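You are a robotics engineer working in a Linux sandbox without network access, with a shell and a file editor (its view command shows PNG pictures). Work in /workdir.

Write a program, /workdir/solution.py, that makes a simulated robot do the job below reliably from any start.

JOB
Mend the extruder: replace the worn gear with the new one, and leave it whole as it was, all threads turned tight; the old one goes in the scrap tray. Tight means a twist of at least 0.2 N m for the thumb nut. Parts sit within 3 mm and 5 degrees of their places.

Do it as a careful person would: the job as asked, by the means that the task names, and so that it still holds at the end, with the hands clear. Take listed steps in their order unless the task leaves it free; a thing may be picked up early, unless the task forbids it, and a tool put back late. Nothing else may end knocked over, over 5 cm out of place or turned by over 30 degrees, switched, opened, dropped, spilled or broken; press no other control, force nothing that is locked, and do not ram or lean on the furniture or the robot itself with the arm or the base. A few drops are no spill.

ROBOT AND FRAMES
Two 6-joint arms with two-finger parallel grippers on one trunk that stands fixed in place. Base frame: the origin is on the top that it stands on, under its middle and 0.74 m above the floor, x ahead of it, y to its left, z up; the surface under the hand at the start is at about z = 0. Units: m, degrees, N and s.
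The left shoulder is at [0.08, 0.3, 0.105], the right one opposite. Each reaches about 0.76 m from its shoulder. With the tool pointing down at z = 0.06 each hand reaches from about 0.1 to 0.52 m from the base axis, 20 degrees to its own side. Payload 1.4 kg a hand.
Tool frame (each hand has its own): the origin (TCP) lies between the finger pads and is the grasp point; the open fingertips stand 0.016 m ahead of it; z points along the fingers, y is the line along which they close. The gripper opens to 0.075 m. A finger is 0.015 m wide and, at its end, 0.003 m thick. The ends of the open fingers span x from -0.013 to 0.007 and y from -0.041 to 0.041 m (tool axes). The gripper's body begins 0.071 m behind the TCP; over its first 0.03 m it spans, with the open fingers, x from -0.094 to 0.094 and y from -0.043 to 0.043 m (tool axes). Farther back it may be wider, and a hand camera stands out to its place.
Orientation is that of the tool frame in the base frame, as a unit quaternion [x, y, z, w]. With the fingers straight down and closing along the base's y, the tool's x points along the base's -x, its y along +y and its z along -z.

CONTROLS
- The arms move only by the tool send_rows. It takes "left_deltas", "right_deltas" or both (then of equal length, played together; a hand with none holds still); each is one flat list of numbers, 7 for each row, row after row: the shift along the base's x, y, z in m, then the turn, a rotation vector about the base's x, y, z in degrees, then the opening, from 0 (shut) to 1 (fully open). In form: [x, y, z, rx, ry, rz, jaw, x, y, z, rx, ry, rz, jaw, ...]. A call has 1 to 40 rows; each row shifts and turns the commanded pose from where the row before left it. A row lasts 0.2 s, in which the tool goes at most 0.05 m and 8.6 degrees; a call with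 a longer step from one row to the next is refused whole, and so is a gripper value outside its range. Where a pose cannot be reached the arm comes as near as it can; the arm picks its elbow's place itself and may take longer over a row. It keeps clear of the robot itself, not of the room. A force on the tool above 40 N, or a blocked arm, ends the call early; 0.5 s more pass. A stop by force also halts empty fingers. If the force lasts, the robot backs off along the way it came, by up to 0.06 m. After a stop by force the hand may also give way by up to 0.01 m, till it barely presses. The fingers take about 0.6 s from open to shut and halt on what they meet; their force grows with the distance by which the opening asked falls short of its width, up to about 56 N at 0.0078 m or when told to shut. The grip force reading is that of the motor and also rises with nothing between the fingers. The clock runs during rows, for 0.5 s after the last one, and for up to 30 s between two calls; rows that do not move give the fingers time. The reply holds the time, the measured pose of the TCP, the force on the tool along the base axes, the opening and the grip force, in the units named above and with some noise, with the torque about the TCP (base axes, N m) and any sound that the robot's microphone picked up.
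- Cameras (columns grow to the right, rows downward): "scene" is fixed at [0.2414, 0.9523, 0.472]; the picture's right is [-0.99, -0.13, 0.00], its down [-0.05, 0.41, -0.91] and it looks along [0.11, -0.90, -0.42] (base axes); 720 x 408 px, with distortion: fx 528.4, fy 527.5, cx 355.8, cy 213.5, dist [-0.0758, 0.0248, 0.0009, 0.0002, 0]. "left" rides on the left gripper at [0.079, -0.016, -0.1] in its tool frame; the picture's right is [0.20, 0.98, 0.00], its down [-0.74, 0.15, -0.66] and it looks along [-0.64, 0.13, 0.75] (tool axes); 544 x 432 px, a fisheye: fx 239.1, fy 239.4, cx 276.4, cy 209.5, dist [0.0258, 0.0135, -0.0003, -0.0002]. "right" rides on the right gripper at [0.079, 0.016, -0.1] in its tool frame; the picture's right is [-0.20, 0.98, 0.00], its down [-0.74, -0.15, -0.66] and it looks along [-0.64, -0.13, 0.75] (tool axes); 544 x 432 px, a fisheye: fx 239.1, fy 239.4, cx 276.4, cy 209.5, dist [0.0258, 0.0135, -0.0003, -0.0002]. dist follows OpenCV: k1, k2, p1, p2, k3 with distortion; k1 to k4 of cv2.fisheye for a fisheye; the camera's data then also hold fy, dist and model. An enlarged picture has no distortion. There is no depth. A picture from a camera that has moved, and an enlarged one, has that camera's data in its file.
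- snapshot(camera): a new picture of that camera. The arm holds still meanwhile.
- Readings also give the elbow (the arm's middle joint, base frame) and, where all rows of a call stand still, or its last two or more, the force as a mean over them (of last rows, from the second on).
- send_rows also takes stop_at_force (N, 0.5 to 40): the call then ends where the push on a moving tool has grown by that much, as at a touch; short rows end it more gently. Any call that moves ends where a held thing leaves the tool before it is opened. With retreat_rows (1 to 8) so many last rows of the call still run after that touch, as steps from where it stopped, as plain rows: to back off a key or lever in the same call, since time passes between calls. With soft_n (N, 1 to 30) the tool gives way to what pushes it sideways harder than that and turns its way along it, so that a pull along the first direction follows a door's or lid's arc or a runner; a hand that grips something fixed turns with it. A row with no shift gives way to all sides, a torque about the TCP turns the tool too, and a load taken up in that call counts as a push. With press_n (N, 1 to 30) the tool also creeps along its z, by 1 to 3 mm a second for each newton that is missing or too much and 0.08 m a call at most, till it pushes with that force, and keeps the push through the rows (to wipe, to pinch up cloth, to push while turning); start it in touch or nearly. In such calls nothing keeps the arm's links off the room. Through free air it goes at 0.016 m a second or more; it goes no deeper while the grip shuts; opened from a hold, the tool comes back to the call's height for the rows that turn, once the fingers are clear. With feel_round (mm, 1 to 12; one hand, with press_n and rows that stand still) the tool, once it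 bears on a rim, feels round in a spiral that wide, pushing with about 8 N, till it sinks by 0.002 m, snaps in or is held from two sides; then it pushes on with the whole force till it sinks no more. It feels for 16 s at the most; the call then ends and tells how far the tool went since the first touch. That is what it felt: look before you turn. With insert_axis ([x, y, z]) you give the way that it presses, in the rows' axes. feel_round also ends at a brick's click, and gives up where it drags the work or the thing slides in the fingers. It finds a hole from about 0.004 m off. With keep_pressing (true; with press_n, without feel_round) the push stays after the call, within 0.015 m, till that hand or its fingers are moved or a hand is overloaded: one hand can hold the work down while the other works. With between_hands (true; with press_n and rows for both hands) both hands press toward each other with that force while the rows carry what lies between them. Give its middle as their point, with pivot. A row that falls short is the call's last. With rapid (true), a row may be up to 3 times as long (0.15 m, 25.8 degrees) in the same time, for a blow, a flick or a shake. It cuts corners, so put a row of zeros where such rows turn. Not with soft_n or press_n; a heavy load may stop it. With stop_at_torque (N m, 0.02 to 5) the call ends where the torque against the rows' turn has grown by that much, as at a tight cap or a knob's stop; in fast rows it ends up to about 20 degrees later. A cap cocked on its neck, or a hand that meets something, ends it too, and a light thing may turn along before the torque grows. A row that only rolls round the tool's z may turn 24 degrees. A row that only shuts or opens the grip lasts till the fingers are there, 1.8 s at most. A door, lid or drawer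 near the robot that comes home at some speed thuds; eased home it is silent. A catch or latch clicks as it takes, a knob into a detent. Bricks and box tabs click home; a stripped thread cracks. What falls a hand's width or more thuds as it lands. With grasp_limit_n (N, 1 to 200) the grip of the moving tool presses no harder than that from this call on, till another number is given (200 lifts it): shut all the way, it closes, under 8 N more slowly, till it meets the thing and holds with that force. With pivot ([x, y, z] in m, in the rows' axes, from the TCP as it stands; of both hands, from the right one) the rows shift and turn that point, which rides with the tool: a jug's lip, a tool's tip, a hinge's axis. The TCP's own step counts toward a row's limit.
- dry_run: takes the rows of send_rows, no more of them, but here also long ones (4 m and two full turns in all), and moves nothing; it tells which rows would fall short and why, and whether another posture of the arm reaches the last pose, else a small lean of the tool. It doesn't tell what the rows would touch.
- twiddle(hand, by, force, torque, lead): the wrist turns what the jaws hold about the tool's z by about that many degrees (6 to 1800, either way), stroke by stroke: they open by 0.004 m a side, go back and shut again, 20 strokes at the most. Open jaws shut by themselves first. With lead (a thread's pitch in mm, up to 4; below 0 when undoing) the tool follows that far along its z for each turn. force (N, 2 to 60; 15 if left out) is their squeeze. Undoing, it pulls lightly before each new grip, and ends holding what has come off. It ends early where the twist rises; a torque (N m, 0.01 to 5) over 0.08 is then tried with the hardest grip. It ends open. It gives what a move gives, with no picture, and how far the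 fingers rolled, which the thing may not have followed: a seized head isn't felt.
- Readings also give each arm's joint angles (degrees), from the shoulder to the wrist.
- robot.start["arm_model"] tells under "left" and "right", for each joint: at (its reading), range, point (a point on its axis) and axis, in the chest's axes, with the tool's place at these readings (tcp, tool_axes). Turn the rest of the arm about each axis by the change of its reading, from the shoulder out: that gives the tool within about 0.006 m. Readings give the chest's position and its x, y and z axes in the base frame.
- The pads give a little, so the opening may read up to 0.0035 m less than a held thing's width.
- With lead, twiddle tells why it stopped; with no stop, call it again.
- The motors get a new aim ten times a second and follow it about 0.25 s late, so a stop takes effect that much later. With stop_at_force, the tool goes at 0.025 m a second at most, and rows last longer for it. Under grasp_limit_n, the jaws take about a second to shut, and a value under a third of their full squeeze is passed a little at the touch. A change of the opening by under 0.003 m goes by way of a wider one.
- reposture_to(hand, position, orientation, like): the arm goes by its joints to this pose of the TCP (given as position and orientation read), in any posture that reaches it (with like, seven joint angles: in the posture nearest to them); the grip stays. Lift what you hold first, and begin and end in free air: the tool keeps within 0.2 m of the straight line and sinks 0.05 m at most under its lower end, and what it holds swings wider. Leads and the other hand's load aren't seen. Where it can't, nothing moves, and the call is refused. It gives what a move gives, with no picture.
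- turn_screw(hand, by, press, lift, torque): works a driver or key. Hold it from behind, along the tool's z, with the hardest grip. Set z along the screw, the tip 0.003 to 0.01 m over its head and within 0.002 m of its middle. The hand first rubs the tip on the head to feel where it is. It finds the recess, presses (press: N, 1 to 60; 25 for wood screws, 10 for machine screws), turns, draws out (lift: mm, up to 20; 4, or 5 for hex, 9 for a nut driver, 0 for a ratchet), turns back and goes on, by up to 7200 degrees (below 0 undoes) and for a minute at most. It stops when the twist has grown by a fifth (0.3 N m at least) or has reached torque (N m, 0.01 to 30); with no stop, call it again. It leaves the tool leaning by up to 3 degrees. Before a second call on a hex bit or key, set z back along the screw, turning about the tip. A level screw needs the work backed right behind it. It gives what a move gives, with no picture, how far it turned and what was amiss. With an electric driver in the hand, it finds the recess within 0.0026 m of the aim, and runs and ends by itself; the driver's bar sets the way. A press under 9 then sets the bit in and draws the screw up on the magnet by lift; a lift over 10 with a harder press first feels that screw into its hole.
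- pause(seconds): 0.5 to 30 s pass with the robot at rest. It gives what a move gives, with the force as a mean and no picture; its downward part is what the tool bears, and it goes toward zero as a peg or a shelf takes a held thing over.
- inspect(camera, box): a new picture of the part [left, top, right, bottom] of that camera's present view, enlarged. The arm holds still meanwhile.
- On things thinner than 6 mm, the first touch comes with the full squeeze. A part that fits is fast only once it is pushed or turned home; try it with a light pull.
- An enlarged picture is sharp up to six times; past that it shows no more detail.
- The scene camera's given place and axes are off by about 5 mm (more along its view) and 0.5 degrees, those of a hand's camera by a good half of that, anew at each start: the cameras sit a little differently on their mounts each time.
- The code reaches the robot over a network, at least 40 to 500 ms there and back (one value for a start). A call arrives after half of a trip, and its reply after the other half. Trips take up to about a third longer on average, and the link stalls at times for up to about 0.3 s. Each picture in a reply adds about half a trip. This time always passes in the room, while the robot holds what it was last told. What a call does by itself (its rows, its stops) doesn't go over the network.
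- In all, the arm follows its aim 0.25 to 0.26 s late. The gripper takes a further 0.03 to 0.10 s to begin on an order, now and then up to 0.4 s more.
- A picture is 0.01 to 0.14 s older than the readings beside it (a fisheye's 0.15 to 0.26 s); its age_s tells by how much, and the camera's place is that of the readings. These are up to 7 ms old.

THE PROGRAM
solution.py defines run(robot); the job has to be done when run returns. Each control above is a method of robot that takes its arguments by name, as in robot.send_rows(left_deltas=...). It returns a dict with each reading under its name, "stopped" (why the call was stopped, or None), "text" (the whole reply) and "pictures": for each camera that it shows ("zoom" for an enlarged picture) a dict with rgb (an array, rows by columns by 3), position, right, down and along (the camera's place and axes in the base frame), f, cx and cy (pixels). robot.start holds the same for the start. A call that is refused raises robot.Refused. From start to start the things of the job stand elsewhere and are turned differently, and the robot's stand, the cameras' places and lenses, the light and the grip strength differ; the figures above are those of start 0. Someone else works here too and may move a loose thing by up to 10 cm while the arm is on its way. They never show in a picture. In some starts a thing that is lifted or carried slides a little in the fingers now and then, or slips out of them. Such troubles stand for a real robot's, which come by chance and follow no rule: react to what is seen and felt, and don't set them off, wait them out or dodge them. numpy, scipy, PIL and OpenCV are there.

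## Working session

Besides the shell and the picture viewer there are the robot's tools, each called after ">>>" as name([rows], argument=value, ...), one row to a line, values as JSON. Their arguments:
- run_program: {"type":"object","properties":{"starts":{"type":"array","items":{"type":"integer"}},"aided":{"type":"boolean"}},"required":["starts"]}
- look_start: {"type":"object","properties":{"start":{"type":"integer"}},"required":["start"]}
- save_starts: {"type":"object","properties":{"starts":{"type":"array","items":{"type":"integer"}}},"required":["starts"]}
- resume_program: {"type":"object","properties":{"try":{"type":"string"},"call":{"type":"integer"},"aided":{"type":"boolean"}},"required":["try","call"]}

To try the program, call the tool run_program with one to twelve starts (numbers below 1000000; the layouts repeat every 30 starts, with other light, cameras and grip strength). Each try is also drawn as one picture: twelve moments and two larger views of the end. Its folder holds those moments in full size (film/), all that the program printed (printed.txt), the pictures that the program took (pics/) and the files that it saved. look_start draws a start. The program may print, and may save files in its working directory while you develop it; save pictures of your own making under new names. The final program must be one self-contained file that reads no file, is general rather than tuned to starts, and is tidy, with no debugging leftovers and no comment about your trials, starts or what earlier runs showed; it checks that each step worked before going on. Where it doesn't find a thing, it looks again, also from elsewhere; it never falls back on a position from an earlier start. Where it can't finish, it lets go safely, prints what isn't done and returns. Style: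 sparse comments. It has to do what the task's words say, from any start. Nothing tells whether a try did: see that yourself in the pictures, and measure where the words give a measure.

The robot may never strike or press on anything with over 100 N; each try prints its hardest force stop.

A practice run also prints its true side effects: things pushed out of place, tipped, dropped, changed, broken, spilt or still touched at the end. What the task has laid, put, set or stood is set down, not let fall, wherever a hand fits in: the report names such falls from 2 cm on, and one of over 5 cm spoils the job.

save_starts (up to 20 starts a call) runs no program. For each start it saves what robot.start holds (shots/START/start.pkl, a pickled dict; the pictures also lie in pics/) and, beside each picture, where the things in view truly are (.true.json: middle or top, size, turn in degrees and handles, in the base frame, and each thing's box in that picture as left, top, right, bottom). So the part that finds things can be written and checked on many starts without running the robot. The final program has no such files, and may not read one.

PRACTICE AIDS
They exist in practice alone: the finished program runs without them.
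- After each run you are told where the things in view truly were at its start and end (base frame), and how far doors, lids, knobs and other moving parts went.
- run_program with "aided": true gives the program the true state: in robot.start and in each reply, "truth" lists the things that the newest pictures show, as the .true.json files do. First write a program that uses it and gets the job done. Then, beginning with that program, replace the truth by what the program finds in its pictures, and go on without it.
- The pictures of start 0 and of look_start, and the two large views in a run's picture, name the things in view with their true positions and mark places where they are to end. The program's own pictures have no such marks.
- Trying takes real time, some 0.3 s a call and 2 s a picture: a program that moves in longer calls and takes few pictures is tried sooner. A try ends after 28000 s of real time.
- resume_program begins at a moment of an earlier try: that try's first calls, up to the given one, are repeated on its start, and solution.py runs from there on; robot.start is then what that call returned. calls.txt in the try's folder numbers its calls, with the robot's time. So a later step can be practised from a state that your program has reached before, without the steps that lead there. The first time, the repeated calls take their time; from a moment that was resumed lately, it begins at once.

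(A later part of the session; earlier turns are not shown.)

```bash
cd /workdir && cat src/10_geom.py src/20_shapes.py src/25_parts.py
```

```text
"""Swap the extruder's worn gear for the new one, guided by a hand camera."""
import itertools

import cv2
import numpy as np
from scipy.ndimage import gaussian_filter1d
from scipy.spatial import ConvexHull
from scipy.spatial.transform import Rotation

UP = np.array([0.0, 0.0, 1.0])
DOWN = np.diag([-1.0, 1.0, -1.0])
FULL_OPENING = 0.075
TIP = 0.016


class Failure(Exception):
    """A step that could not be done."""


# ---------------------------------------------------------------- geometry

def unit(v):
    v = np.asarray(v, float)
    return v / (np.linalg.norm(v, axis=-1, keepdims=True) + 1e-12)


def norm(v):
    return float(np.linalg.norm(v))


def rot(vector):
    return cv2.Rodrigues(np.asarray(vector, float))[0]


def rotvec(R):
    return Rotation.from_matrix(R[:3, :3]).as_rotvec()


def about_z(degrees):
    return rot([0, 0, np.radians(degrees)])


def about_y(degrees):
    return rot([0, np.radians(degrees), 0])


def pose(R=None, p=(0, 0, 0)):
    T = np.eye(4)
    if R is not None:
        T[:3, :3] = R[:3, :3]
    T[:3, 3] = p
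    return T


def inv(T):
    return pose(T.T, -T[:3, :3].T @ T[:3, 3])


def apply(T, points):
    return np.asarray(points, float) @ T[:3, :3].T + T[:3, 3]


def shifted(T, by):
    return pose(T, T[:3, 3] + by)


def above(T, height):
    return shifted(T, height * UP)


def twist(x, centre=np.zeros(3)):
    R = rot(x[3:])
    return pose(R, x[:3] + centre - R @ centre)


def gap(A, B):
    """Shift and turn that lead from pose B to pose A."""
    return np.r_[A[:3, 3] - B[:3, 3], rotvec(A[:3, :3] @ B[:3, :3].T)]


def heading(v):
    return float(np.degrees(np.arctan2(v[1], v[0])))


def tilt(T):
    return float(np.degrees(np.arccos(np.clip(T[2, 2], -1, 1))))


def corners(lo, hi):
    return np.array(list(itertools.product(*zip(lo, hi))), float)


def spread(mm, degrees):
    """Standard deviations of a pose, in m and rad."""
    return np.r_[np.broadcast_to(mm, 3) * 1e-3, np.radians(np.broadcast_to(degrees, 3))]


def ramp(a, lo, hi):
    return np.clip((a - lo) / (hi - lo), 0, 1)


# ---------------------------------------------------------------- shapes (given in mm)
# outline(eye) gives points, tangents, outward normals and whether they lie on the silhouette;
# span(eye, rays) gives where each ray enters and leaves the shape.

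class Box:
    def __init__(self, lo, hi, fillet, tone):
        self.lo, self.hi = np.array(lo) * 1e-3, np.array(hi) * 1e-3
        self.fillet, self.tone = fillet * 1e-3, tone
        lo, hi, axes, rows = self.lo + self.fillet, self.hi - self.fillet, np.eye(3), []
        for k, a, b in itertools.product(range(3), (-1, 1), (-1, 1)):
            u, v = a * axes[(k + 1) % 3], b * axes[(k + 2) % 3]
            n = max(2, round((hi[k] - lo[k]) / 0.0025))
            for s in (2 * np.arange(n) + 1) / n - 1:
                rows.append([(lo + hi) / 2 + (u + v + s * axes[k]) * (hi - lo) / 2, axes[k], u, v])
        self.edges = np.array(rows).transpose(1, 0, 2)

    def outline(self, eye):
        return rounded_edges(*self.edges, self.fillet, eye, sharp=self.fillet == 0)

    def span(self, eye, rays):
        inset = 0.3 * self.fillet
        a, b = (self.lo + inset - eye) / (rays + 1e-12), (self.hi - inset - eye) / (rays + 1e-12)
        return np.minimum(a, b).max(1), np.maximum(a, b).min(1)


class Cylinder:
    def __init__(self, x, radius, z0, z1, chamfer, tone, ribs=0.0):
        self.centre, self.radius = np.array([x * 1e-3, 0, 0]), (radius + ribs) * 1e-3
        self.z, self.chamfer, self.tone = np.array([z0, z1]) * 1e-3, chamfer * 1e-3, tone
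        rows = [[self.centre + 1e-3 * point, np.cross(UP, r), face, unit(r + s * UP)]
                for s, z in ((-1, z0), (1, z1)) for r in circle(64 if radius > 8 else 16)
                for point, face in ((radius * r + (z - s * chamfer) * UP, r), ((radius - chamfer) * r + z * UP, s * UP))]
        self.edges = np.array(rows).transpose(1, 0, 2)

    def outline(self, eye):
        pieces = [rounded_edges(*self.edges, 0, eye)]
        d = (eye - self.centre)[:2]
        n = max(2, round((self.z[1] - self.z[0]) / 0.002))
        z = np.linspace(self.z[0] + self.chamfer, self.z[1] - self.chamfer, n + 2)[1:-1, None]
        from_side = norm(d) > self.radius + 0.15 * abs(eye[2] - self.z[1])
        for s in (-1, 1):
            a = np.arctan2(d[1], d[0]) + s * np.arccos(self.radius / max(norm(d), self.radius))
            out = np.tile([np.cos(a), np.sin(a), 0], (n, 1))
            pieces.append((self.centre + self.radius * out + z * UP, np.tile(UP, (n, 1)), out, np.full(n, from_side)))
        return [np.concatenate(p) for p in zip(*pieces)]

    def span(self, eye, rays):
        inset, c = 0.5 * self.chamfer, (eye - self.centre)[:2]
        a, b = (rays[:, :2] ** 2).sum(1) + 1e-15, rays[:, :2] @ c
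        root = np.sqrt(np.maximum(b * b - a * (c @ c - (self.radius - inset) ** 2), 0))
        ends = (self.z + [inset, -inset] - eye[2]) / (rays[:, 2:] + 1e-12)
        return np.maximum((-b - root) / a, ends.min(1)), np.minimum((root - b) / a, ends.max(1))


class Curve:
    """An edge that hides nothing and shows where all of the given faces do."""

    def __init__(self, points, tangents, outward, faces, tone):
        self.points, self.faces, self.tone = np.array(points) * 1e-3, faces, tone
        self.tangents = np.broadcast_to(unit(tangents), self.points.shape)
        self.outward = np.broadcast_to(unit(outward), self.points.shape)

    def outline(self, eye):
        seen = [(unit(eye - self.points) * unit(face)).sum(1) > 0.15 for face in self.faces]
        return self.points, self.tangents, self.outward, np.all(seen, 0)

    def span(self, eye, rays):
        return np.ones(len(rays)), np.zeros(len(rays))


class Placed:
    """A shape that stands at T within a larger body."""

    def __init__(self, shape, T):
        self.shape, self.pose, self.tone = shape, T, shape.tone

    def outline(self, eye):
        points, tangents, outward, keep = self.shape.outline(apply(inv(self.pose), eye))
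        R = self.pose[:3, :3]
        return apply(self.pose, points), tangents @ R.T, outward @ R.T, keep

    def span(self, eye, rays):
        return self.shape.span(apply(inv(self.pose), eye), rays @ self.pose[:3, :3])


class Block:
    """A convex obstacle."""

    def __init__(self, points, margin=0.0):
        self.points, self.margin = points, margin
        self.faces = ConvexHull(points).equations

    def distance(self, points):
        return (points @ self.faces[:, :3].T + self.faces[:, 3]).max(-1) - self.margin


def prism(x, radius, z0, z1):
    return np.vstack([[x, 0, z] + radius * circle(12) for z in (z0, z1)])


def circle(n):
    a = np.arange(n) * 2 * np.pi / n
    return np.c_[np.cos(a), np.sin(a), np.zeros(n)]


def rounded_edges(points, tangents, u, v, fillet, eye, sharp=False):
    """The outline along edges between faces u and v; sharp ones also show inside the silhouette."""
    out = unit(np.cross(tangents, points - eye))
    out *= np.sign((out * (u + v)).sum(1))[:, None]
    first, second = (((eye - points) * face).sum(1) > 0 for face in (u, v))
    return points + fillet * out, tangents, out, first | second if sharp else first ^ second


def hole(x, radius, z, side, tone):
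    r = circle(20)
    return Curve([x, 0, z] + radius * r, np.cross(UP, r), -r, [side * UP], tone)


def creases(radius, bore, z, funnel, chamfer=0.8):
    """The rings on the end of a chamfered cylinder with a countersunk bore."""
    up, rim, hub = np.sign(z) * UP, circle(48), circle(20)
    rings = ((rim, radius, chamfer, [rim, rim + up]), (rim, radius - chamfer, 0, [up, 2 * rim + up]),
             (hub, bore + funnel, 0, [up]), (hub, bore, funnel, [up, up - 2 * hub]))
    return [Curve(z * UP + size * r - depth * up, np.cross(UP, r), r, faces, 'crease') for r, size, depth, faces in rings]


def fingers(width):
    lines = []
    for s in (-1, 1):
        for a, b, out, n in (((7.2, 2.6, 14), (7.2, 7.56, -13.1), (0, s, 0), 24),
                             ((7.2, 7.56, -13.1), (7.6, 10.8, -22), (0, s, 0), 8),
                             ((5.5, 0.5, 16), (5.5, 1.7, 16), (1, 0, 1), 8)):
            points = (np.linspace(a, b, n) + [0, width * 500, 0]) * [1, s, 1]
            lines.append(Curve(points, points[-1] - points[0], out, [(1, 0, 0)], 'black'))
    return lines


def finger_hulls(width):
    """Each finger as two convex pieces, in the tool frame."""
    tip = [(7, 0, 16), (7, 2.5, 16), (-8, 0, 16), (-8, 2.5, 16)]
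    middle = [(7, 0, -13), (7, 7.6, -13), (-42, 0, -13), (-42, 7.6, -13)]
    root = [(11, 0, -60), (11, 28, -60), (-94, 0, -52), (-94, 20, -52)]
    return [(np.array(piece) * 1e-3 + [0, width / 2, 0]) * [1, s, 1]
            for s in (-1, 1) for piece in (tip + middle, middle + root)]


# The extruder's frame: origin on the bench under its middle, x from the gear toward the idler.
STUD_X, STUD_TOP = 0.040, 0.082
SHAFT_X, SHAFT_TOP = -0.012, 0.066
DECK_TOP, POST_TOP, COVER_TOP = 0.038, 0.061, 0.071

BODY = [Box((-50, -35, 0), (50, 35, 5), 1.7, 'dark'),
        Box((-50, -25, 30), (50, 25, 38), 2, 'orange'),
        Box((31, -20, 35), (49, 20, 61), 2, 'orange'),
        Box((-49, -20, 35), (-31, 20, 61), 2, 'orange'),
        Box((26, -20, 2), (41, 20, 33), 2, None),
        Box((-33, -21, 4), (9, 21, 31), 2, None),
        Box((50, -11, 0), (71.7, 11, 4.4), 0.5, None),
        Box((-71.7, -11, 0), (-50, 11, 4.4), 0.5, None),
        Cylinder(40, 3, 57, 82, 1.4, 'any'),
        Cylinder(-40, 3, 57, 82, 1.4, 'any'),
        Cylinder(-12, 4, 34, 66, 1, 'any'),
        Cylinder(14, 11, 44, 53, 0.8, 'any'),
        Cylinder(14, 4, 34, 58, 1, None)]
COVER = [Box((-52, -22, -5), (52, 22, 5), 0, 'blue')] + [
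    hole(x, radius, 5 * side, side, 'blue')
    for x, radius in ((-40, 3.5), (-12, 4.5), (12, 4.5), (40, 3.5)) for side in (-1, 1)]
NUT = [Cylinder(0, 13.5, -3, 8, 0.8, 'black', 0.4), Cylinder(0, 8, -8, -1, 0.8, 'black'),
       *creases(13.5, 3.4, 8, 0.6), *creases(8, 3.4, -8, 0.6)]
GEAR = [Cylinder(0, 12.5, -10.5, 10.5, 0.8, 'any', 0.5), *creases(12.5, 4.25, 10.5, 1), *creases(12.5, 4.25, -10.5, 1)]

EXTRUDER_HULLS = [corners((-0.05, -0.035, 0), (0.05, 0.035, 0.005)),
                  corners((-0.072, -0.011, 0), (0.072, 0.011, 0.008)),
                  corners((-0.05, -0.025, 0), (0.05, 0.025, DECK_TOP)),
                  corners((0.031, -0.02, 0), (0.049, 0.02, POST_TOP)),
                  corners((-0.049, -0.02, 0), (-0.031, 0.02, POST_TOP)),
                  prism(STUD_X, 0.003, POST_TOP, STUD_TOP), prism(-STUD_X, 0.003, POST_TOP, STUD_TOP),
                  prism(SHAFT_X, 0.004, DECK_TOP, SHAFT_TOP),
                  prism(0.014, 0.011, DECK_TOP, 0.053), prism(0.014, 0.004, DECK_TOP, 0.058)]
EXTRUDER_VIEW = np.vstack([corners((-0.058, -0.043, 0), (0.058, 0.043, 0)), corners((-0.06, -0.03, 0.06), (0.06, 0.03, 0.085))])
TRAY_HULL = corners((-0.065, -0.05, 0), (0.065, 0.05, 0.03))
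TRAY_FLOOR = 0.004
LEAFLET_FACE = np.array([(-0.21, -0.0965, 0), (0.21, -0.0965, 0), (0.21, 0.03, 0.265), (-0.21, 0.03, 0.265)])
LEAFLET_HULL = np.vstack([LEAFLET_FACE, (-0.21, 0.0965, 0), (0.21, 0.0965, 0)])


class Part:
    """A loose part. Its frame is at its middle; the pads hold it `hold` above that.

    It is free of its stud or shaft when it is `depth` above its seat.
    """

    def __init__(self, name, shapes, hull, tone, hold, x, floor, pin_top):
        self.name, self.shapes, self.hull, self.tone, self.hold = name, shapes, hull, tone, hold
        self.half_height, self.width, self.round = hull[:, 2].max(), np.ptp(hull[:, 1]), len(hull) > 8
        self.seat, self.depth = pose(p=(x, 0, floor + self.half_height)), pin_top - floor
        self.opening = self.width + 0.014
        self.pose, self.mounted = None, True

    def surroundings(self, T, margin):
        return apply(T, self.hull + margin * unit(self.hull))


def make_nut(name, x):
    return Part(name, NUT, prism(0, 0.0135, -0.008, 0.008), 'black', 0.002, x, COVER_TOP, STUD_TOP)


def make_gear(name, tone):
    return Part(name, GEAR, prism(0, 0.0125, -0.0105, 0.0105), tone, 0.004, SHAFT_X, DECK_TOP, SHAFT_TOP)


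def make_cover():
    hull = corners((-0.052, -0.022, -0.005), (0.052, 0.022, 0.005))
    return Part('cover', COVER, hull, 'blue', 0.004, 0, POST_TOP, STUD_TOP)
```

```bash
cd /workdir && cat src/30_vision.py
```

```text
# ---------------------------------------------------------------- pictures

class Picture:
    def __init__(self, data):
        self.rgb = np.asarray(data['rgb'], np.float32)
        u, _, vt = np.linalg.svd(np.c_[data['right'], data['down'], data['along']])
        self.pose = pose(u @ vt, data['position'])
        self.focal = np.array([data['f'], data.get('fy', data['f'])])
        self.centre = np.array([data['cx'], data['cy']])
        self.size = np.array(self.rgb.shape[1::-1])
        self.model = data.get('model')
        self.dist = np.asarray(data.get('dist', np.zeros(5)), float)
        self.hidden = np.zeros(self.rgb.shape[:2], np.uint8)
        self.tones, self.edges = tone_maps(self.rgb), {}

    def pixels(self, points):
        P, k = apply(inv(self.pose), points), self.dist
        if self.model == 'fisheye':
            r = np.hypot(P[..., 0], P[..., 1]) + 1e-12
            t = np.arctan2(r, P[..., 2])
            xy = P[..., :2] * (t * np.polyval([*k[::-1], 1], t * t) / r)[..., None]
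        else:
            xy = P[..., :2] / np.maximum(P[..., 2:], 1e-3)
            if self.model:
                x, y = xy[..., 0], xy[..., 1]
                q = np.minimum(x * x + y * y, 1.2)
                g = 1 + q * (k[0] + q * (k[1] + q * k[4])) + 2 * k[2] * y + 2 * k[3] * x
                xy = np.stack([x * g + k[3] * q, y * g + k[2] * q], -1)
        return np.clip(xy * self.focal + self.centre, -2e4, 2e4)

    def rays(self, pixels):
        K = np.array([[self.focal[0], 0, self.centre[0]], [0, self.focal[1], self.centre[1]], [0, 0, 1]])
        undistort = cv2.fisheye.undistortPoints if self.model == 'fisheye' else cv2.undistortPoints
        xy = undistort(np.array(pixels, float).reshape(-1, 1, 2), K, self.dist).reshape(-1, 2)
        return unit(np.c_[xy, np.ones(len(xy))] @ self.pose[:3, :3].T)

    def at_height(self, pixels, z):
        rays, eye = self.rays(pixels), self.pose[:3, 3]
        return eye + rays * (z - eye[2]) / np.minimum(rays[:, 2:], -1e-3)

    def sample(self, image, pixels):
        u, v = np.moveaxis(np.clip(np.rint(pixels), 0, self.size - 1).astype(int), -1, 0)
        return image[v, u]

    def edge_strength(self, pixels, normals, within):
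        """From 0 to 1, how clear an edge runs across each normal within so many pixels."""
        if not self.edges:
            smooth = cv2.GaussianBlur(np.sqrt(self.rgb + 8), (0, 0), 1.2)
            gx, gy = (cv2.Sobel(smooth, -1, *order, scale=2.8) for order in ((1, 0), (0, 1)))
            xx, xy, yy = (cv2.GaussianBlur((a * b).sum(2), (0, 0), 1) for a, b in ((gx, gx), (gx, gy), (gy, gy)))
            slopes = np.sqrt(np.abs([c * c * xx + 2 * c * s * xy + s * s * yy for c, s, _ in circle(24)[:12].tolist()]))
            clear = np.maximum(slopes - 2 * np.roll(slopes, 6, 0), 0)
            self.edges[0] = clear / (clear + 1.5)
        if within not in self.edges:
            disc = cv2.getStructuringElement(cv2.MORPH_ELLIPSE, (2 * within + 1,) * 2)
            self.edges = {0: self.edges[0], within: np.array([cv2.dilate(e, disc) for e in self.edges[0]])}
        u, v = np.moveaxis(np.clip(np.rint(pixels), 0, self.size - 1).astype(int), -1, 0)
        direction = np.rint(np.arctan2(normals[:, 1], normals[:, 0]) * 12 / np.pi).astype(int) % 12
        return self.edges[within][direction, v, u]

    def shows(self, pixels):
        inside = (pixels > 3).all(-1) & (pixels < self.size - 4).all(-1)
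        return inside & (self.sample(self.hidden, pixels) == 0)

    def scale(self, point):
        """Pixels to a metre at that point."""
        across = 1e-3 * unit(np.cross(point - self.pose[:3, 3], self.pose[:3, 1]))
        return norm(self.pixels(point + across) - self.pixels(point)) * 1e3

    def silhouette(self, points, margin=0):
        mask = np.zeros_like(self.hidden)
        hull = cv2.convexHull(np.rint(self.pixels(points)).astype(np.int32))
        cv2.fillConvexPoly(mask, hull, 1)
        if margin:
            cv2.polylines(mask, [hull], True, 1, 2 * int(margin) + 1)
        return mask

    def box_around(self, points):
        uv = self.pixels(points)
        lo = np.clip(uv.min(0), 0, self.size - 24)
        hi = np.clip(uv.max(0), lo + 24, self.size)
        return [int(v) for v in (*lo, *hi)]


def tone_maps(rgb):
    """How much each pixel looks like each of the colours of the job, from 0 to 1."""
    r, g, b = cv2.split(cv2.GaussianBlur(rgb, (0, 0), 0.8))
    top, low = np.maximum(np.maximum(r, g), b), np.minimum(np.minimum(r, g), b)
    warm, hue = (r - b) / (top + 5), (g - b) / (np.abs(r - b) + 1)
    return {
        'blue': ramp((b - r) / (top + 15), 0.2, 0.45) * (g > r),
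        'red': ramp(warm, 0.5, 0.65) * ramp(hue, 0.2, 0.12),
        'orange': ramp(warm, 0.68, 0.8) * ramp(g / (r + 1), 0.55, 0.48) * ramp((g - b) / (r + 1), 0.08, 0.16),
        'brass': ramp(warm, 0.62, 0.76) * ramp(hue, 0.3, 0.4),
        'purple': ramp((np.minimum(r, b) - g) / (top + 15), 0.05, 0.15),
        'dark': ramp(top, 130, 90) * ramp((top - low) / (top + 20), 0.4, 0.25),
        'black': ramp(top, 150, 90),
        'any': np.ones_like(top),
        'crease': np.full_like(top, 0.7),
    }


def visible_outline(picture, shapes, T, others):
    """Points on the outline of a body that the picture should show, with their normals in it."""
    eye = picture.pose[:3, 3]
    drawn = [s for s in shapes if s.tone]
    pieces = [s.outline(apply(inv(T), eye)) for s in drawn]
    owner = np.concatenate([np.full(len(p[0]), i) for i, p in enumerate(pieces)])
    P, tangents, outward, keep = (np.concatenate(p) for p in zip(*pieces))
    P, tangents, outward, owner = P[keep], tangents[keep], outward[keep], owner[keep]
    uv = picture.pixels(apply(T, P))
    keep = picture.shows(uv)
    for k, (group, U) in enumerate([(shapes, T), *others]):
        origin = apply(inv(U), eye)
        rays = apply(inv(U) @ T, P) - origin
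        limit = 1 - 0.001 / np.linalg.norm(rays, axis=1)
        for shape in group:
            enter, leave = shape.span(origin, rays)
            own = owner == (drawn.index(shape) if k == 0 and shape.tone else -1)
            keep &= own | (enter >= leave) | (enter >= limit)
    normals = unit(picture.pixels(apply(T, P + 1e-4 * tangents)) - uv)[:, ::-1] * [1, -1]
    normals *= np.sign(((picture.pixels(apply(T, P + 1e-4 * outward)) - uv) * normals).sum(1))[:, None]
    return P[keep], uv[keep], normals[keep], np.array([s.tone for s in drawn])[owner[keep]]


def nearest_edges(picture, uv, normals, tones, reach):
    """Where each outline point meets an edge with its colour inside, and how sure that is."""
    steps = np.arange(-reach - 3, reach + 3.01, 0.5)
    grid = (uv[:, None] + steps[:, None] * normals[:, None]).astype(np.float32)
    along = (normals[:, None, ::-1] * [1.5, -1.5]).astype(np.float32)
    profile = sum(cv2.remap(picture.rgb, grid + k * along, None, cv2.INTER_LINEAR, borderMode=cv2.BORDER_REPLICATE)
                  for k in (-1, 0, 1)) / 3
    slope = 45 * np.linalg.norm(gaussian_filter1d(np.sqrt(profile + 8), 1.6, axis=1, order=1), axis=2)
    match = np.zeros(slope.shape)
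    for tone in set(tones):
        match[tones == tone] = cv2.remap(picture.tones[tone], grid[tones == tone], None, cv2.INTER_LINEAR)
    inner, outer = match[:, 1:-11], match[:, 11:-1] * ~np.isin(tones, ('any', 'crease'))[:, None]
    before, here, after, steps = slope[:, 5:-7], slope[:, 6:-6], slope[:, 7:-5], steps[6:-6]
    score = here / (here + 8) * (0.2 + 0.8 * inner) * (1 - 0.6 * outer) * ((here >= before) & (here > after))
    i = np.arange(len(uv)), (score * np.exp(-0.5 * (steps / reach) ** 2)).argmax(1)
    fine = 0.25 * (before[i] - after[i]) / np.minimum(before[i] + after[i] - 2 * here[i], -1e-6)
    return uv + (steps[i[1]] + np.clip(fine, -0.5, 0.5))[:, None] * normals, score[i]


class Fit:
    """The pose near `start` at which a body's outline lies on the edges of the picture.

    The guess may be off by sigma, in the body's axes; edges are sought within reach pixels.
    """

    def __init__(self, picture, shapes, guess, sigma, reach, others=(), start=np.zeros(6)):
        x, prior = start, np.diag((sigma + 1e-5) ** -2.0)
        self.pose, self.quality, self.count, self.information = guess @ twist(x), 0.0, 0, np.zeros((6, 6))
        for share in (1, 0.7, 0.45, 0.2, 0):
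            P, uv, normals, tones = visible_outline(picture, shapes, self.pose, others)
            if len(P) < 10:
                return
            width = max(3, round(share * reach))
            found, score = nearest_edges(picture, uv, normals, tones, width)

            def misses(x):
                return ((picture.pixels(apply(guess @ twist(x), P)) - found) * normals).sum(1)

            for tight in (0.7, 0.45, 0.3, 0.3):
                r = misses(x)
                J = np.stack([(misses(x + e) - r) / 1e-5 for e in 1e-5 * np.eye(6)], 1)
                weight = score / (1 + (r / (tight * width)) ** 2) ** 2 * (3 / width) ** 2
                self.information = J.T @ (J * weight[:, None])
                x = x - np.linalg.solve(self.information + prior, J.T @ (weight * r) + prior @ x)
            self.pose = guess @ twist(x)
        good = (np.abs(misses(x)) < 1.4) & (score > 0.1) & (picture.edge_strength(found, normals, 1) > 0.15)
        self.quality, self.count = float(good.mean()), int(good.sum())
        self.debug = [(picture, P, normals, found, score, width)], good  #DEV


def match(picture, shapes, guesses, span, others=(), tries=3):
    """The best fit among all poses within span of any of the guesses."""
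    starts = []
    for guess in guesses:
        P, uv, normals, tones = visible_outline(picture, shapes, guess, others)
        if len(P) < 10:
            continue
        P, uv, normals, tones = (a[::1 + len(P) // 160] for a in (P, uv, normals, tones))
        J = np.stack([((picture.pixels(apply(guess @ twist(e), P)) - uv) * normals).sum(1) for e in np.diag(span) / 100], 1)
        _, extent, axes = np.linalg.svd(100 * J / np.sqrt(len(P)), full_matrices=False)
        step = next(s for s in itertools.count(2) if np.prod(2 * np.round(extent / s) + 1) < 8000 / len(guesses) ** 0.5)
        cells = np.array(list(itertools.product(*(range(-n, n + 1) for n in np.round(extent / step).astype(int)))))
        grid = cells * step / (extent + 1e-9) @ axes * span
        moved = P @ Rotation.from_rotvec(grid[:, 3:]).as_matrix().transpose(0, 2, 1) + grid[:, None, :3]
        uv = picture.pixels(apply(guess, moved))
        votes = picture.edge_strength(uv, normals, step)
        for tone in set(tones) - {'any', 'crease'}:
            i = tones == tone
            votes[:, i] *= 0.3 + 1.2 * picture.sample(picture.tones[tone], uv[:, i] - (step + 1) * normals[i])
        score = np.where(picture.shows(uv), votes, 0.2).mean(1)
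        for _ in range(tries):
            k = score.argmax()
            if score[k] > 0:
                starts.append((score[k], guess, grid[k], 2 * step))
            score[np.abs(cells - cells[k]).max(1) <= 1] = 0
    starts.sort(key=lambda start: -start[0])
    fits = [Fit(picture, shapes, guess, span, reach, others, x) for _, guess, x, reach in starts[:tries + len(guesses) // 2]]
    return max(fits + [Fit(picture, shapes, guesses[0], span, 6, others)], key=lambda fit: fit.quality * fit.count ** 0.3)
```

```bash
cd /workdir && cat src/40_arm.py
```

```text
# ---------------------------------------------------------------- one arm

MOVING_JOINTS = [0, 1, 3, 4, 5, 6]


class Arm:
    """Kinematics, a running estimate of how the true hand differs from its readings, and moves."""

    def __init__(self, robot, side):
        self.robot, self.side = robot, side
        start = robot.start
        model = start['arm_model'][side]
        chest = pose(np.array(start['chest axes']).T, start['chest position'])
        self.zero = np.radians(np.array(model['at'])[MOVING_JOINTS])
        self.limits = np.radians(np.array(model['range'])[MOVING_JOINTS])
        self.points = apply(chest, np.array(model['point'])[MOVING_JOINTS])
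        self.axes = unit(np.array(model['axis'])[MOVING_JOINTS] @ chest[:3, :3].T)
        self.home = chest @ pose(Rotation.from_matrix(np.array(model['tool_axes']).T).as_matrix(), model['tcp'])
        self.foot = self.points[0] * [1, 1, 0]
        # Errors: of the arm as a whole (about the anchor), of each joint's zero, and of the tool.
        self.errors = np.zeros(18)
        self.doubt = np.diag(np.r_[spread(20, (1, 1, 3)), np.radians([1, 1, 1, 3, 2, 3]), spread(1.5, 0.4)] ** 2)
        self.anchor = self.home[:3, 3]
        self.note(start)
        self.aim, self.jaw = self.reading, self.width
        self.lens = Picture(start['pictures'][side])
        self.mount = inv(self.reading) @ self.lens.pose

    def chain(self, q):
        T, points, axes = np.eye(4), [], []
        for point, axis, angle in zip(self.points, self.axes, q - self.zero):
            points.append(T[:3, :3] @ point + T[:3, 3])
            axes.append(T[:3, :3] @ axis)
            R = rot(axis * angle)
            T = T @ pose(R, point - R @ point)
        return T @ self.home, np.array(points), np.array(axes)

    def inverse(self, T, q):
        for _ in range(25):
            here, points, axes = self.chain(q)
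            miss = gap(T, here)
            if np.abs(miss).max() < 1e-5:
                return (q + np.pi) % (2 * np.pi) - np.pi
            J = np.r_[np.cross(axes, here[:3, 3] - points).T, axes.T]
            step = np.linalg.solve(J.T @ J + 1e-6 * np.eye(6), J.T @ miss)
            q = q + step * min(1, 0.6 / np.abs(step).max())
        return None

    def tool_at(self, q, errors=None):
        e = self.errors if errors is None else errors
        return twist(e[:6], self.anchor) @ self.chain(q + e[6:12])[0] @ twist(e[12:])

    def joints_for(self, T, slack=1.0):
        """Joint readings that bring the true tool to T, or None where they come within slack degrees of an end."""
        e = self.errors
        seed = self.zero.copy()
        seed[0] += np.radians(heading(T[:3, 3] - self.foot) - heading(self.home[:3, 3] - self.foot)) * self.axes[0, 2]
        q = self.inverse(inv(twist(e[:6], self.anchor)) @ T @ inv(twist(e[12:])), seed)
        return None if q is None or self.slack(q - e[6:12]) < slack else q - e[6:12]

    def slack(self, q):
        return float(np.degrees(min((q - self.limits[:, 0]).min(), (self.limits[:, 1] - q).min())))

    @property
    def tool(self):
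        return self.tool_at(self.q)

    def learn(self, fit, T, sigma=spread(0.1, 0.1)):
        """Update the errors from the hand camera's fit of a body that stands within sigma of T."""
        in_hand = inv(self.tool) @ fit.pose
        self.doubt[:6, :6] += np.diag(spread(0.25, 0.06) ** 2)
        noise = np.linalg.inv(fit.information + np.diag(spread(30, 20) ** -2.0)) + np.diag(sigma ** 2)
        e = self.errors

        def miss(errors):
            return gap(inv(T) @ self.tool_at(self.q, errors) @ in_hand, np.eye(4))

        for _ in range(3):
            r = miss(e)
            H = np.stack([(miss(e + d) - r) / 1e-5 for d in 1e-5 * np.eye(18)], 1)
            gain = self.doubt @ H.T @ np.linalg.inv(H @ self.doubt @ H.T + noise)
            e = self.errors - gain @ (r + H @ (self.errors - e))
        dev('learn', fmt(miss(self.errors)), '->', fmt(miss(e)), 'sd', fmt(np.sqrt(np.diag(noise))))  #DEV
        self.errors, self.doubt = e, self.doubt - gain @ H @ self.doubt

    def note(self, reply):
        side = self.side
        self.reading = pose(Rotation.from_quat(reply[side + '_orientation']).as_matrix(), reply[side + '_position'])
        rounded = np.radians(np.array(reply[side + '_joint angles'])[MOVING_JOINTS])
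        exact = self.inverse(self.reading, rounded)
        self.q = rounded if exact is None else (rounded + 2 * exact) / 3
        self.width = reply[side + '_grip_width']
        self.force = np.array(reply[side + '_contact_force'])
        self.moment = np.array(reply[side + '_moment'])
        self.stopped = reply['stopped']

    def follow(self, path, speed=0.03, turn=8.0, rest=1, **options):
        """Go through a path of joint readings and openings, by at most speed (m) and turn (degrees) a row."""
        rows, aim = [], self.aim
        for item in [*path, *[None] * rest]:
            step = np.zeros(6)
            if isinstance(item, np.ndarray):
                goal = self.chain(item)[0]
                step, aim = gap(goal, aim), goal
                step[3:] = np.degrees(step[3:])
            elif item is not None:
                self.jaw = item
            n = int(max(norm(step[:3]) / speed, norm(step[3:]) / turn)) + 1
            rows += [[*(step / n).tolist(), min(1.0, self.jaw / FULL_OPENING)]] * n
        if turn > 8.5:
            options['rapid'] = True
        for i in range(0, len(rows), 40):
            deltas = [v for row in rows[i:i + 40] for v in row]
            self.note(self.robot.send_rows(**{self.side + '_deltas': deltas}, **options))
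            if self.stopped:
                dev('stopped:', self.stopped)  #DEV
                self.aim = self.reading
                if any(name.startswith('stop_at') for name in options):
                    return False
                raise Failure(f'the arm was stopped ({self.stopped})')
        self.aim = aim
        return True

    def path(self, poses):
        path = [self.joints_for(T, -1.0) for T in poses]
        if any(q is None for q in path):
            raise Failure('a pose is out of reach')
        return path

    def line(self, T, speed=0.01, **options):
        """Move the true tool straight to T."""
        here = self.tool
        step = gap(T, here)
        n = int(max(norm(step[:3]) / 0.02, norm(step[3:]) / 0.12)) + 1
        return self.follow(self.path(twist(step * (k + 1) / n, here[:3, 3]) @ here for k in range(n)), speed, **options)

    def steer(self, T, heights):
        """Come down over T by way of these heights, making up for the joints' friction at each."""
        for height in heights:
            self.aim = twist(0.7 * gap(self.reading, self.aim), self.aim[:3, 3]) @ self.aim
            self.line(above(T, height))
            dev('steer', fmt(gap(self.tool, above(T, height))), self.force)  #DEV

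    def lower(self, T, start, end, step=0.0025):
        """Go down from start to end above T in short steps; tell whether something bore the tool on the way."""
        free, lag = self.force[2], self.tool[2, 3] - T[2, 3] - start
        for height in np.linspace(start, end, 2 + int((start - end) / step - 0.01))[1:]:
            self.line(above(T, height))
            dev('lower', f'{height * 1000:.1f}', fmt(gap(self.tool, above(T, height))), self.force)  #DEV
            if (self.tool[2, 3] - T[2, 3] - height - lag) / 0.003 + (self.force[2] - free) / 16 > 1:
                return True
        return False

    def wiggle(self, radius):
        """Stir the tool round where it is told to be."""
        centre = self.aim
        goals = [shifted(centre, radius * step) for step in (*circle(8), circle(8)[0], np.zeros(3))]
        self.follow([self.inverse(goal, self.q) for goal in goals])

    def grip(self, width, **options):
        self.follow([width], **options)

    def spheres(self, q, width):
        """Centres and radii that outline the fingers, hand, camera, wrist and forearm."""
        tips = [(x, s * (width * 500 + y), z, 0.5) for s in (-1, 1)
                for z, back, thick in ((16, -8, 2.5), (11, -14, 3.3), (6, -20, 4), (0, -27, 5), (-13, -42, 8),
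                                       (-30, -62, 14), (-50, -94, 22))
                for x in np.linspace(back, 7, 4) for y in (0, thick)]
        palm = [(x, y, -75, 22) for x in (-80, -45, -5) for y in (-40, 0, 40)]
        hand = np.array(tips + palm + [(-45, 0, z, 35) for z in (-110, -140, -170, -200)] + [(35, 0, -118, 22)]) * 1e-3
        hand = np.vstack([hand, [*apply(self.mount, (0, 0, -0.008)), 0.022]])
        joints = apply(twist(self.errors[:6], self.anchor), self.chain(q + self.errors[6:12])[1])
        limb = np.vstack([np.linspace(joints[2], joints[3], 5), joints[4]])
        return np.vstack([apply(self.tool_at(q), hand[:, :3]), limb]), np.r_[hand[:, 3], np.full(len(limb), 0.045)]

    def picture(self, points=None):
        """A picture from the hand, enlarged round the points if any, with the fingers masked."""
        self.lens.pose = self.tool @ self.mount
        if points is None:
            data = self.robot.snapshot(camera=self.side)['pictures'][self.side]
        else:
            data = self.robot.inspect(camera=self.side, box=self.lens.box_around(points))['pictures']['zoom']
        picture = Picture(data)
        picture.pose = self.lens.pose
        margin = 2 + 0.0007 * picture.scale(self.tool[:3, 3])
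        for hull in finger_hulls(self.width):
            picture.hidden |= picture.silhouette(apply(self.tool, hull), margin)
        return picture

    def find_fingers(self):
        """Correct the camera's place on the hand by where it sees the fingertips."""
        tool = self.tool
        picture = self.picture(apply(tool, corners((0, -0.05, -0.02), (0.01, 0.05, 0.03))))
        picture.hidden[:] = 0
        fit = match(picture, fingers(self.width), [tool], spread(9, 0.05))
        dev_draw(fit, 'fingers')  #DEV
        if fit.quality < 0.7:
            return False
        self.mount = inv(fit.pose) @ picture.pose
        return True
```

```bash
cd /workdir && cat src/60_bench.py
```

```text
# ---------------------------------------------------------------- getting about

PAD = 0.009


def grasp_pose(point, yaw, pitch):
    """The tool with its pads at the point, facing along yaw and leaning that way by pitch."""
    R = about_z(yaw) @ about_y(-pitch) @ DOWN
    return pose(R, point - PAD * R[:, 2])


def standing(T, height):
    return pose(about_z(heading(T[:, 0])), (*T[:2, 3], height))


class Bench:
    """Where everything is, and how the working arm moves and looks among it."""

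    def __init__(self, robot):
        self.robot = robot
        self.arms = [Arm(robot, side) for side in ('left', 'right')]
        self.nuts = [make_nut('thumb nut by the idler', STUD_X), make_nut('thumb nut by the gear', -STUD_X)]
        self.cover, self.worn, self.new = make_cover(), make_gear('worn gear', 'purple'), make_gear('new gear', 'brass')
        self.new.mounted = False
        self.parts = [*self.nuts, self.cover, self.worn, self.new]
        self.arm = self.extruder = self.tray = self.leaflet = self.held = self.in_hand = None

    def resting(self, but=None):
        return [p for p in self.parts if p.pose is not None and p is not self.held and p is not but]

    def obstacles(self, but=None):
        blocks = [Block(apply(self.extruder, hull)) for hull in EXTRUDER_HULLS]
        blocks += [Block(apply(p.pose, p.hull)) for p in self.resting(but)]
        blocks.append(Block(prism(0, 0.055, 0, 0.6), 0.01))
        blocks += [Block(arm.foot + prism(0, 0.05, 0, 0.15), 0.01) for arm in self.arms]
        idle = self.arms[self.arms[0] is self.arm]
        blocks.append(Block(np.vstack([idle.spheres(idle.q, idle.width)[0], idle.foot]), 0.05))
        if self.tray is not None and but is not self.tray:
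            blocks.append(Block(apply(self.tray, TRAY_HULL), 0.002))
        if self.leaflet is not None:
            blocks.append(Block(apply(self.leaflet, LEAFLET_HULL), 0.01))
        return blocks

    def clearance(self, q, blocks, width, loaded=False, floor=None):
        centres, radii = self.arm.spheres(q, width)
        if loaded and self.held:
            load = apply(self.arm.tool_at(q) @ self.in_hand, self.held.hull)
            load = np.vstack([load, *((load + np.roll(load, k, 0)) / 2 for k in (2, 4))])
            centres, radii = np.vstack([centres, load]), np.r_[radii, np.zeros(len(load))]
        room = min((block.distance(centres) - radii).min() for block in blocks)
        return room if floor is None else min(room, (centres[:, 2] - radii).min() - floor)

    def leaning(self, T):
        """Joint readings for T, with the tool leaning outward as far as the reach needs."""
        across = np.cross(unit((T[:3, 3] - self.arm.foot) * [1, 1, 0]), UP)
        for lean in range(0, 65, 5):
            q = self.arm.joints_for(pose(rot(across * np.radians(lean)) @ T[:3, :3], T[:3, 3]), 2.0)
            if q is not None:
                return q
        return None

    def travel(self, goal):
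        """Bring the arm through free air to these joint readings."""
        arm, blocks = self.arm, self.obstacles()
        ends = arm.q, goal
        wanted = min(0.02, *(self.clearance(q, blocks, arm.width, True, 0) - 0.001 for q in ends))

        def raised(q, height, reach=1.0):
            T = arm.tool_at(q)
            T[:2, 3] = arm.foot[:2] + reach * (T[:2, 3] - arm.foot[:2])
            return self.leaning(above(T, max(0, height - T[2, 3])))

        def routes():
            yield []
            for height in (0.08, 0.135, 0.17):
                yield [raised(q, height) for q in ends]
            for height, reach in ((0.15, 0.75), (0.15, 1.25), (0.15, 0.55), (0.22, 1), (0.22, 0.6)):
                yield [raised(arm.q, height), *(raised(q, height, reach) for q in ends), raised(goal, height)]

        best = -1, None
        for via in routes():
            if any(q is None for q in via):
                continue
            knots = [arm.q, *via, goal]
            path = [q for a, b in zip(knots, knots[1:])
                    for q in np.linspace(a, b, 2 + int((np.abs(b - a) / [0.05, 0.05, 0.05, 0.1, 0.1, 0.12]).max()))[1:]]
            room = min(self.clearance(q, blocks, arm.width, True, 0) for q in path)
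            if room > best[0]:
                best = room, path
            if room >= wanted:
                break
        dev('travel', len(via), len(best[1] or []), f'{best[0]:.3f} of {wanted:.3f}')  #DEV
        if best[0] < min(0.003, wanted):
            raise Failure('no clear way for the arm')
        arm.follow(best[1], 0.035, 8.4, rest=2)

    def ease(self, T, rise, blocks, width):
        """How comfortably the hand reaches T and rises from it; None where it does not."""
        joints = [self.arm.joints_for(above(T, h), 1.5) for h in (rise, 0)]
        if any(q is None for q in joints):
            return None
        room = min(self.clearance(q, blocks, width) for q in joints)
        if room < 0.001:
            return None
        return min(room, 0.012) / 0.012 + min(10, *map(self.arm.slack, joints)) / 10

    def easiest(self, poses, rise, blocks, width):
        """The ease of the best of these tool poses, and that pose."""
        best = -np.inf, None
        for T in poses:
            ease = self.ease(T, rise, blocks, width)
            if ease is not None:
                ease -= 0.1 * T[:2, 0] @ unit((T[:3, 3] - self.arm.foot)[:2])
                if ease > best[0]:
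                    best = ease, T
        return best

    def assembly(self, but=None):
        to_extruder = inv(self.extruder)
        return BODY + [Placed(s, to_extruder @ p.pose) for p in self.resting(but) if p.mounted for s in p.shapes]

    def look(self, but=None, span=spread(3, 0.7)):
        """Learn where the hand truly is from a picture of the extruder."""
        arm = self.arm
        picture = arm.picture(apply(self.extruder, EXTRUDER_VIEW + np.sign(EXTRUDER_VIEW) * span[:3] * [1, 1, 0]))
        others = [(self.held.shapes, arm.tool @ self.in_hand)] if self.held else [(but.shapes, but.pose)] if but else []
        for wider, wanted in ((1, 0.75), (3, 0.65)):
            fit = match(picture, self.assembly(but), [self.extruder], wider * span, others, wider + 1)
            dev_draw(fit, 'look')  #DEV
            if fit.quality > wanted and fit.count > 40:
                dev(f'look {fit.quality:.2f} {fit.count}')  #DEV
                arm.learn(fit, self.extruder)
                return True
            dev('poor look', fit.quality, fit.count)  #DEV
        return False

    def calibrate(self):
        """Look at the extruder from three sides to learn how the arm's readings are off."""
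        arm = self.arm
        top = arm.anchor = apply(self.extruder, COVER_TOP * UP)
        found_fingers, blocks, looks = arm.find_fingers(), self.obstacles(), 0
        for roll, height in ((0, 0.15), (70, 0.125), (-70, 0.125)):
            q = self.leaning(grasp_pose(apply(self.extruder, height * UP), heading(top - arm.foot) + roll, 0))
            if q is None or self.clearance(q, blocks, arm.width) < 0.01:
                continue
            self.travel(q)
            found_fingers = found_fingers or arm.find_fingers()
            looks += self.look(span=spread(8, 1.5) if looks else spread((20, 20, 12), (3, 3, 5)))
        if not found_fingers or not looks:
            raise Failure('could not tell where the hand is')

    def measure(self, part):
        """Take a close look at a part; tell whether it is about where it was thought to be."""
        arm = self.arm
        picture = arm.picture(part.surroundings(part.pose, 0.016))
        others = [(self.assembly(part), self.extruder)]
        span = spread((12, 12, 6), (2, 2, 0 if part.round else 6))
        fit = match(picture, part.shapes, [part.pose], span, others)
        share = picture.tones[part.tone][picture.silhouette(apply(fit.pose, part.hull)) > picture.hidden].mean()
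        dev_draw(fit, 'part')  #DEV
        dev('measure', part.name, f'{fit.quality:.2f} {fit.count} tone {share:.2f}', fmt(gap(fit.pose, part.pose)))  #DEV
        if fit.quality < 0.6 or fit.count < 40:
            return False
        in_hand = inv(arm.tool) @ fit.pose
        if not part.mounted:
            arm.learn(fit, standing(fit.pose, part.pose[2, 3]), spread((50, 50, 0.3), (0.5, 0.5, 50)))
        part.pose = arm.tool @ in_hand
        dev_truth(self, part, part.pose)  #DEV
        if not part.mounted:
            part.pose = standing(part.pose, part.pose[2, 3])
        return True
```

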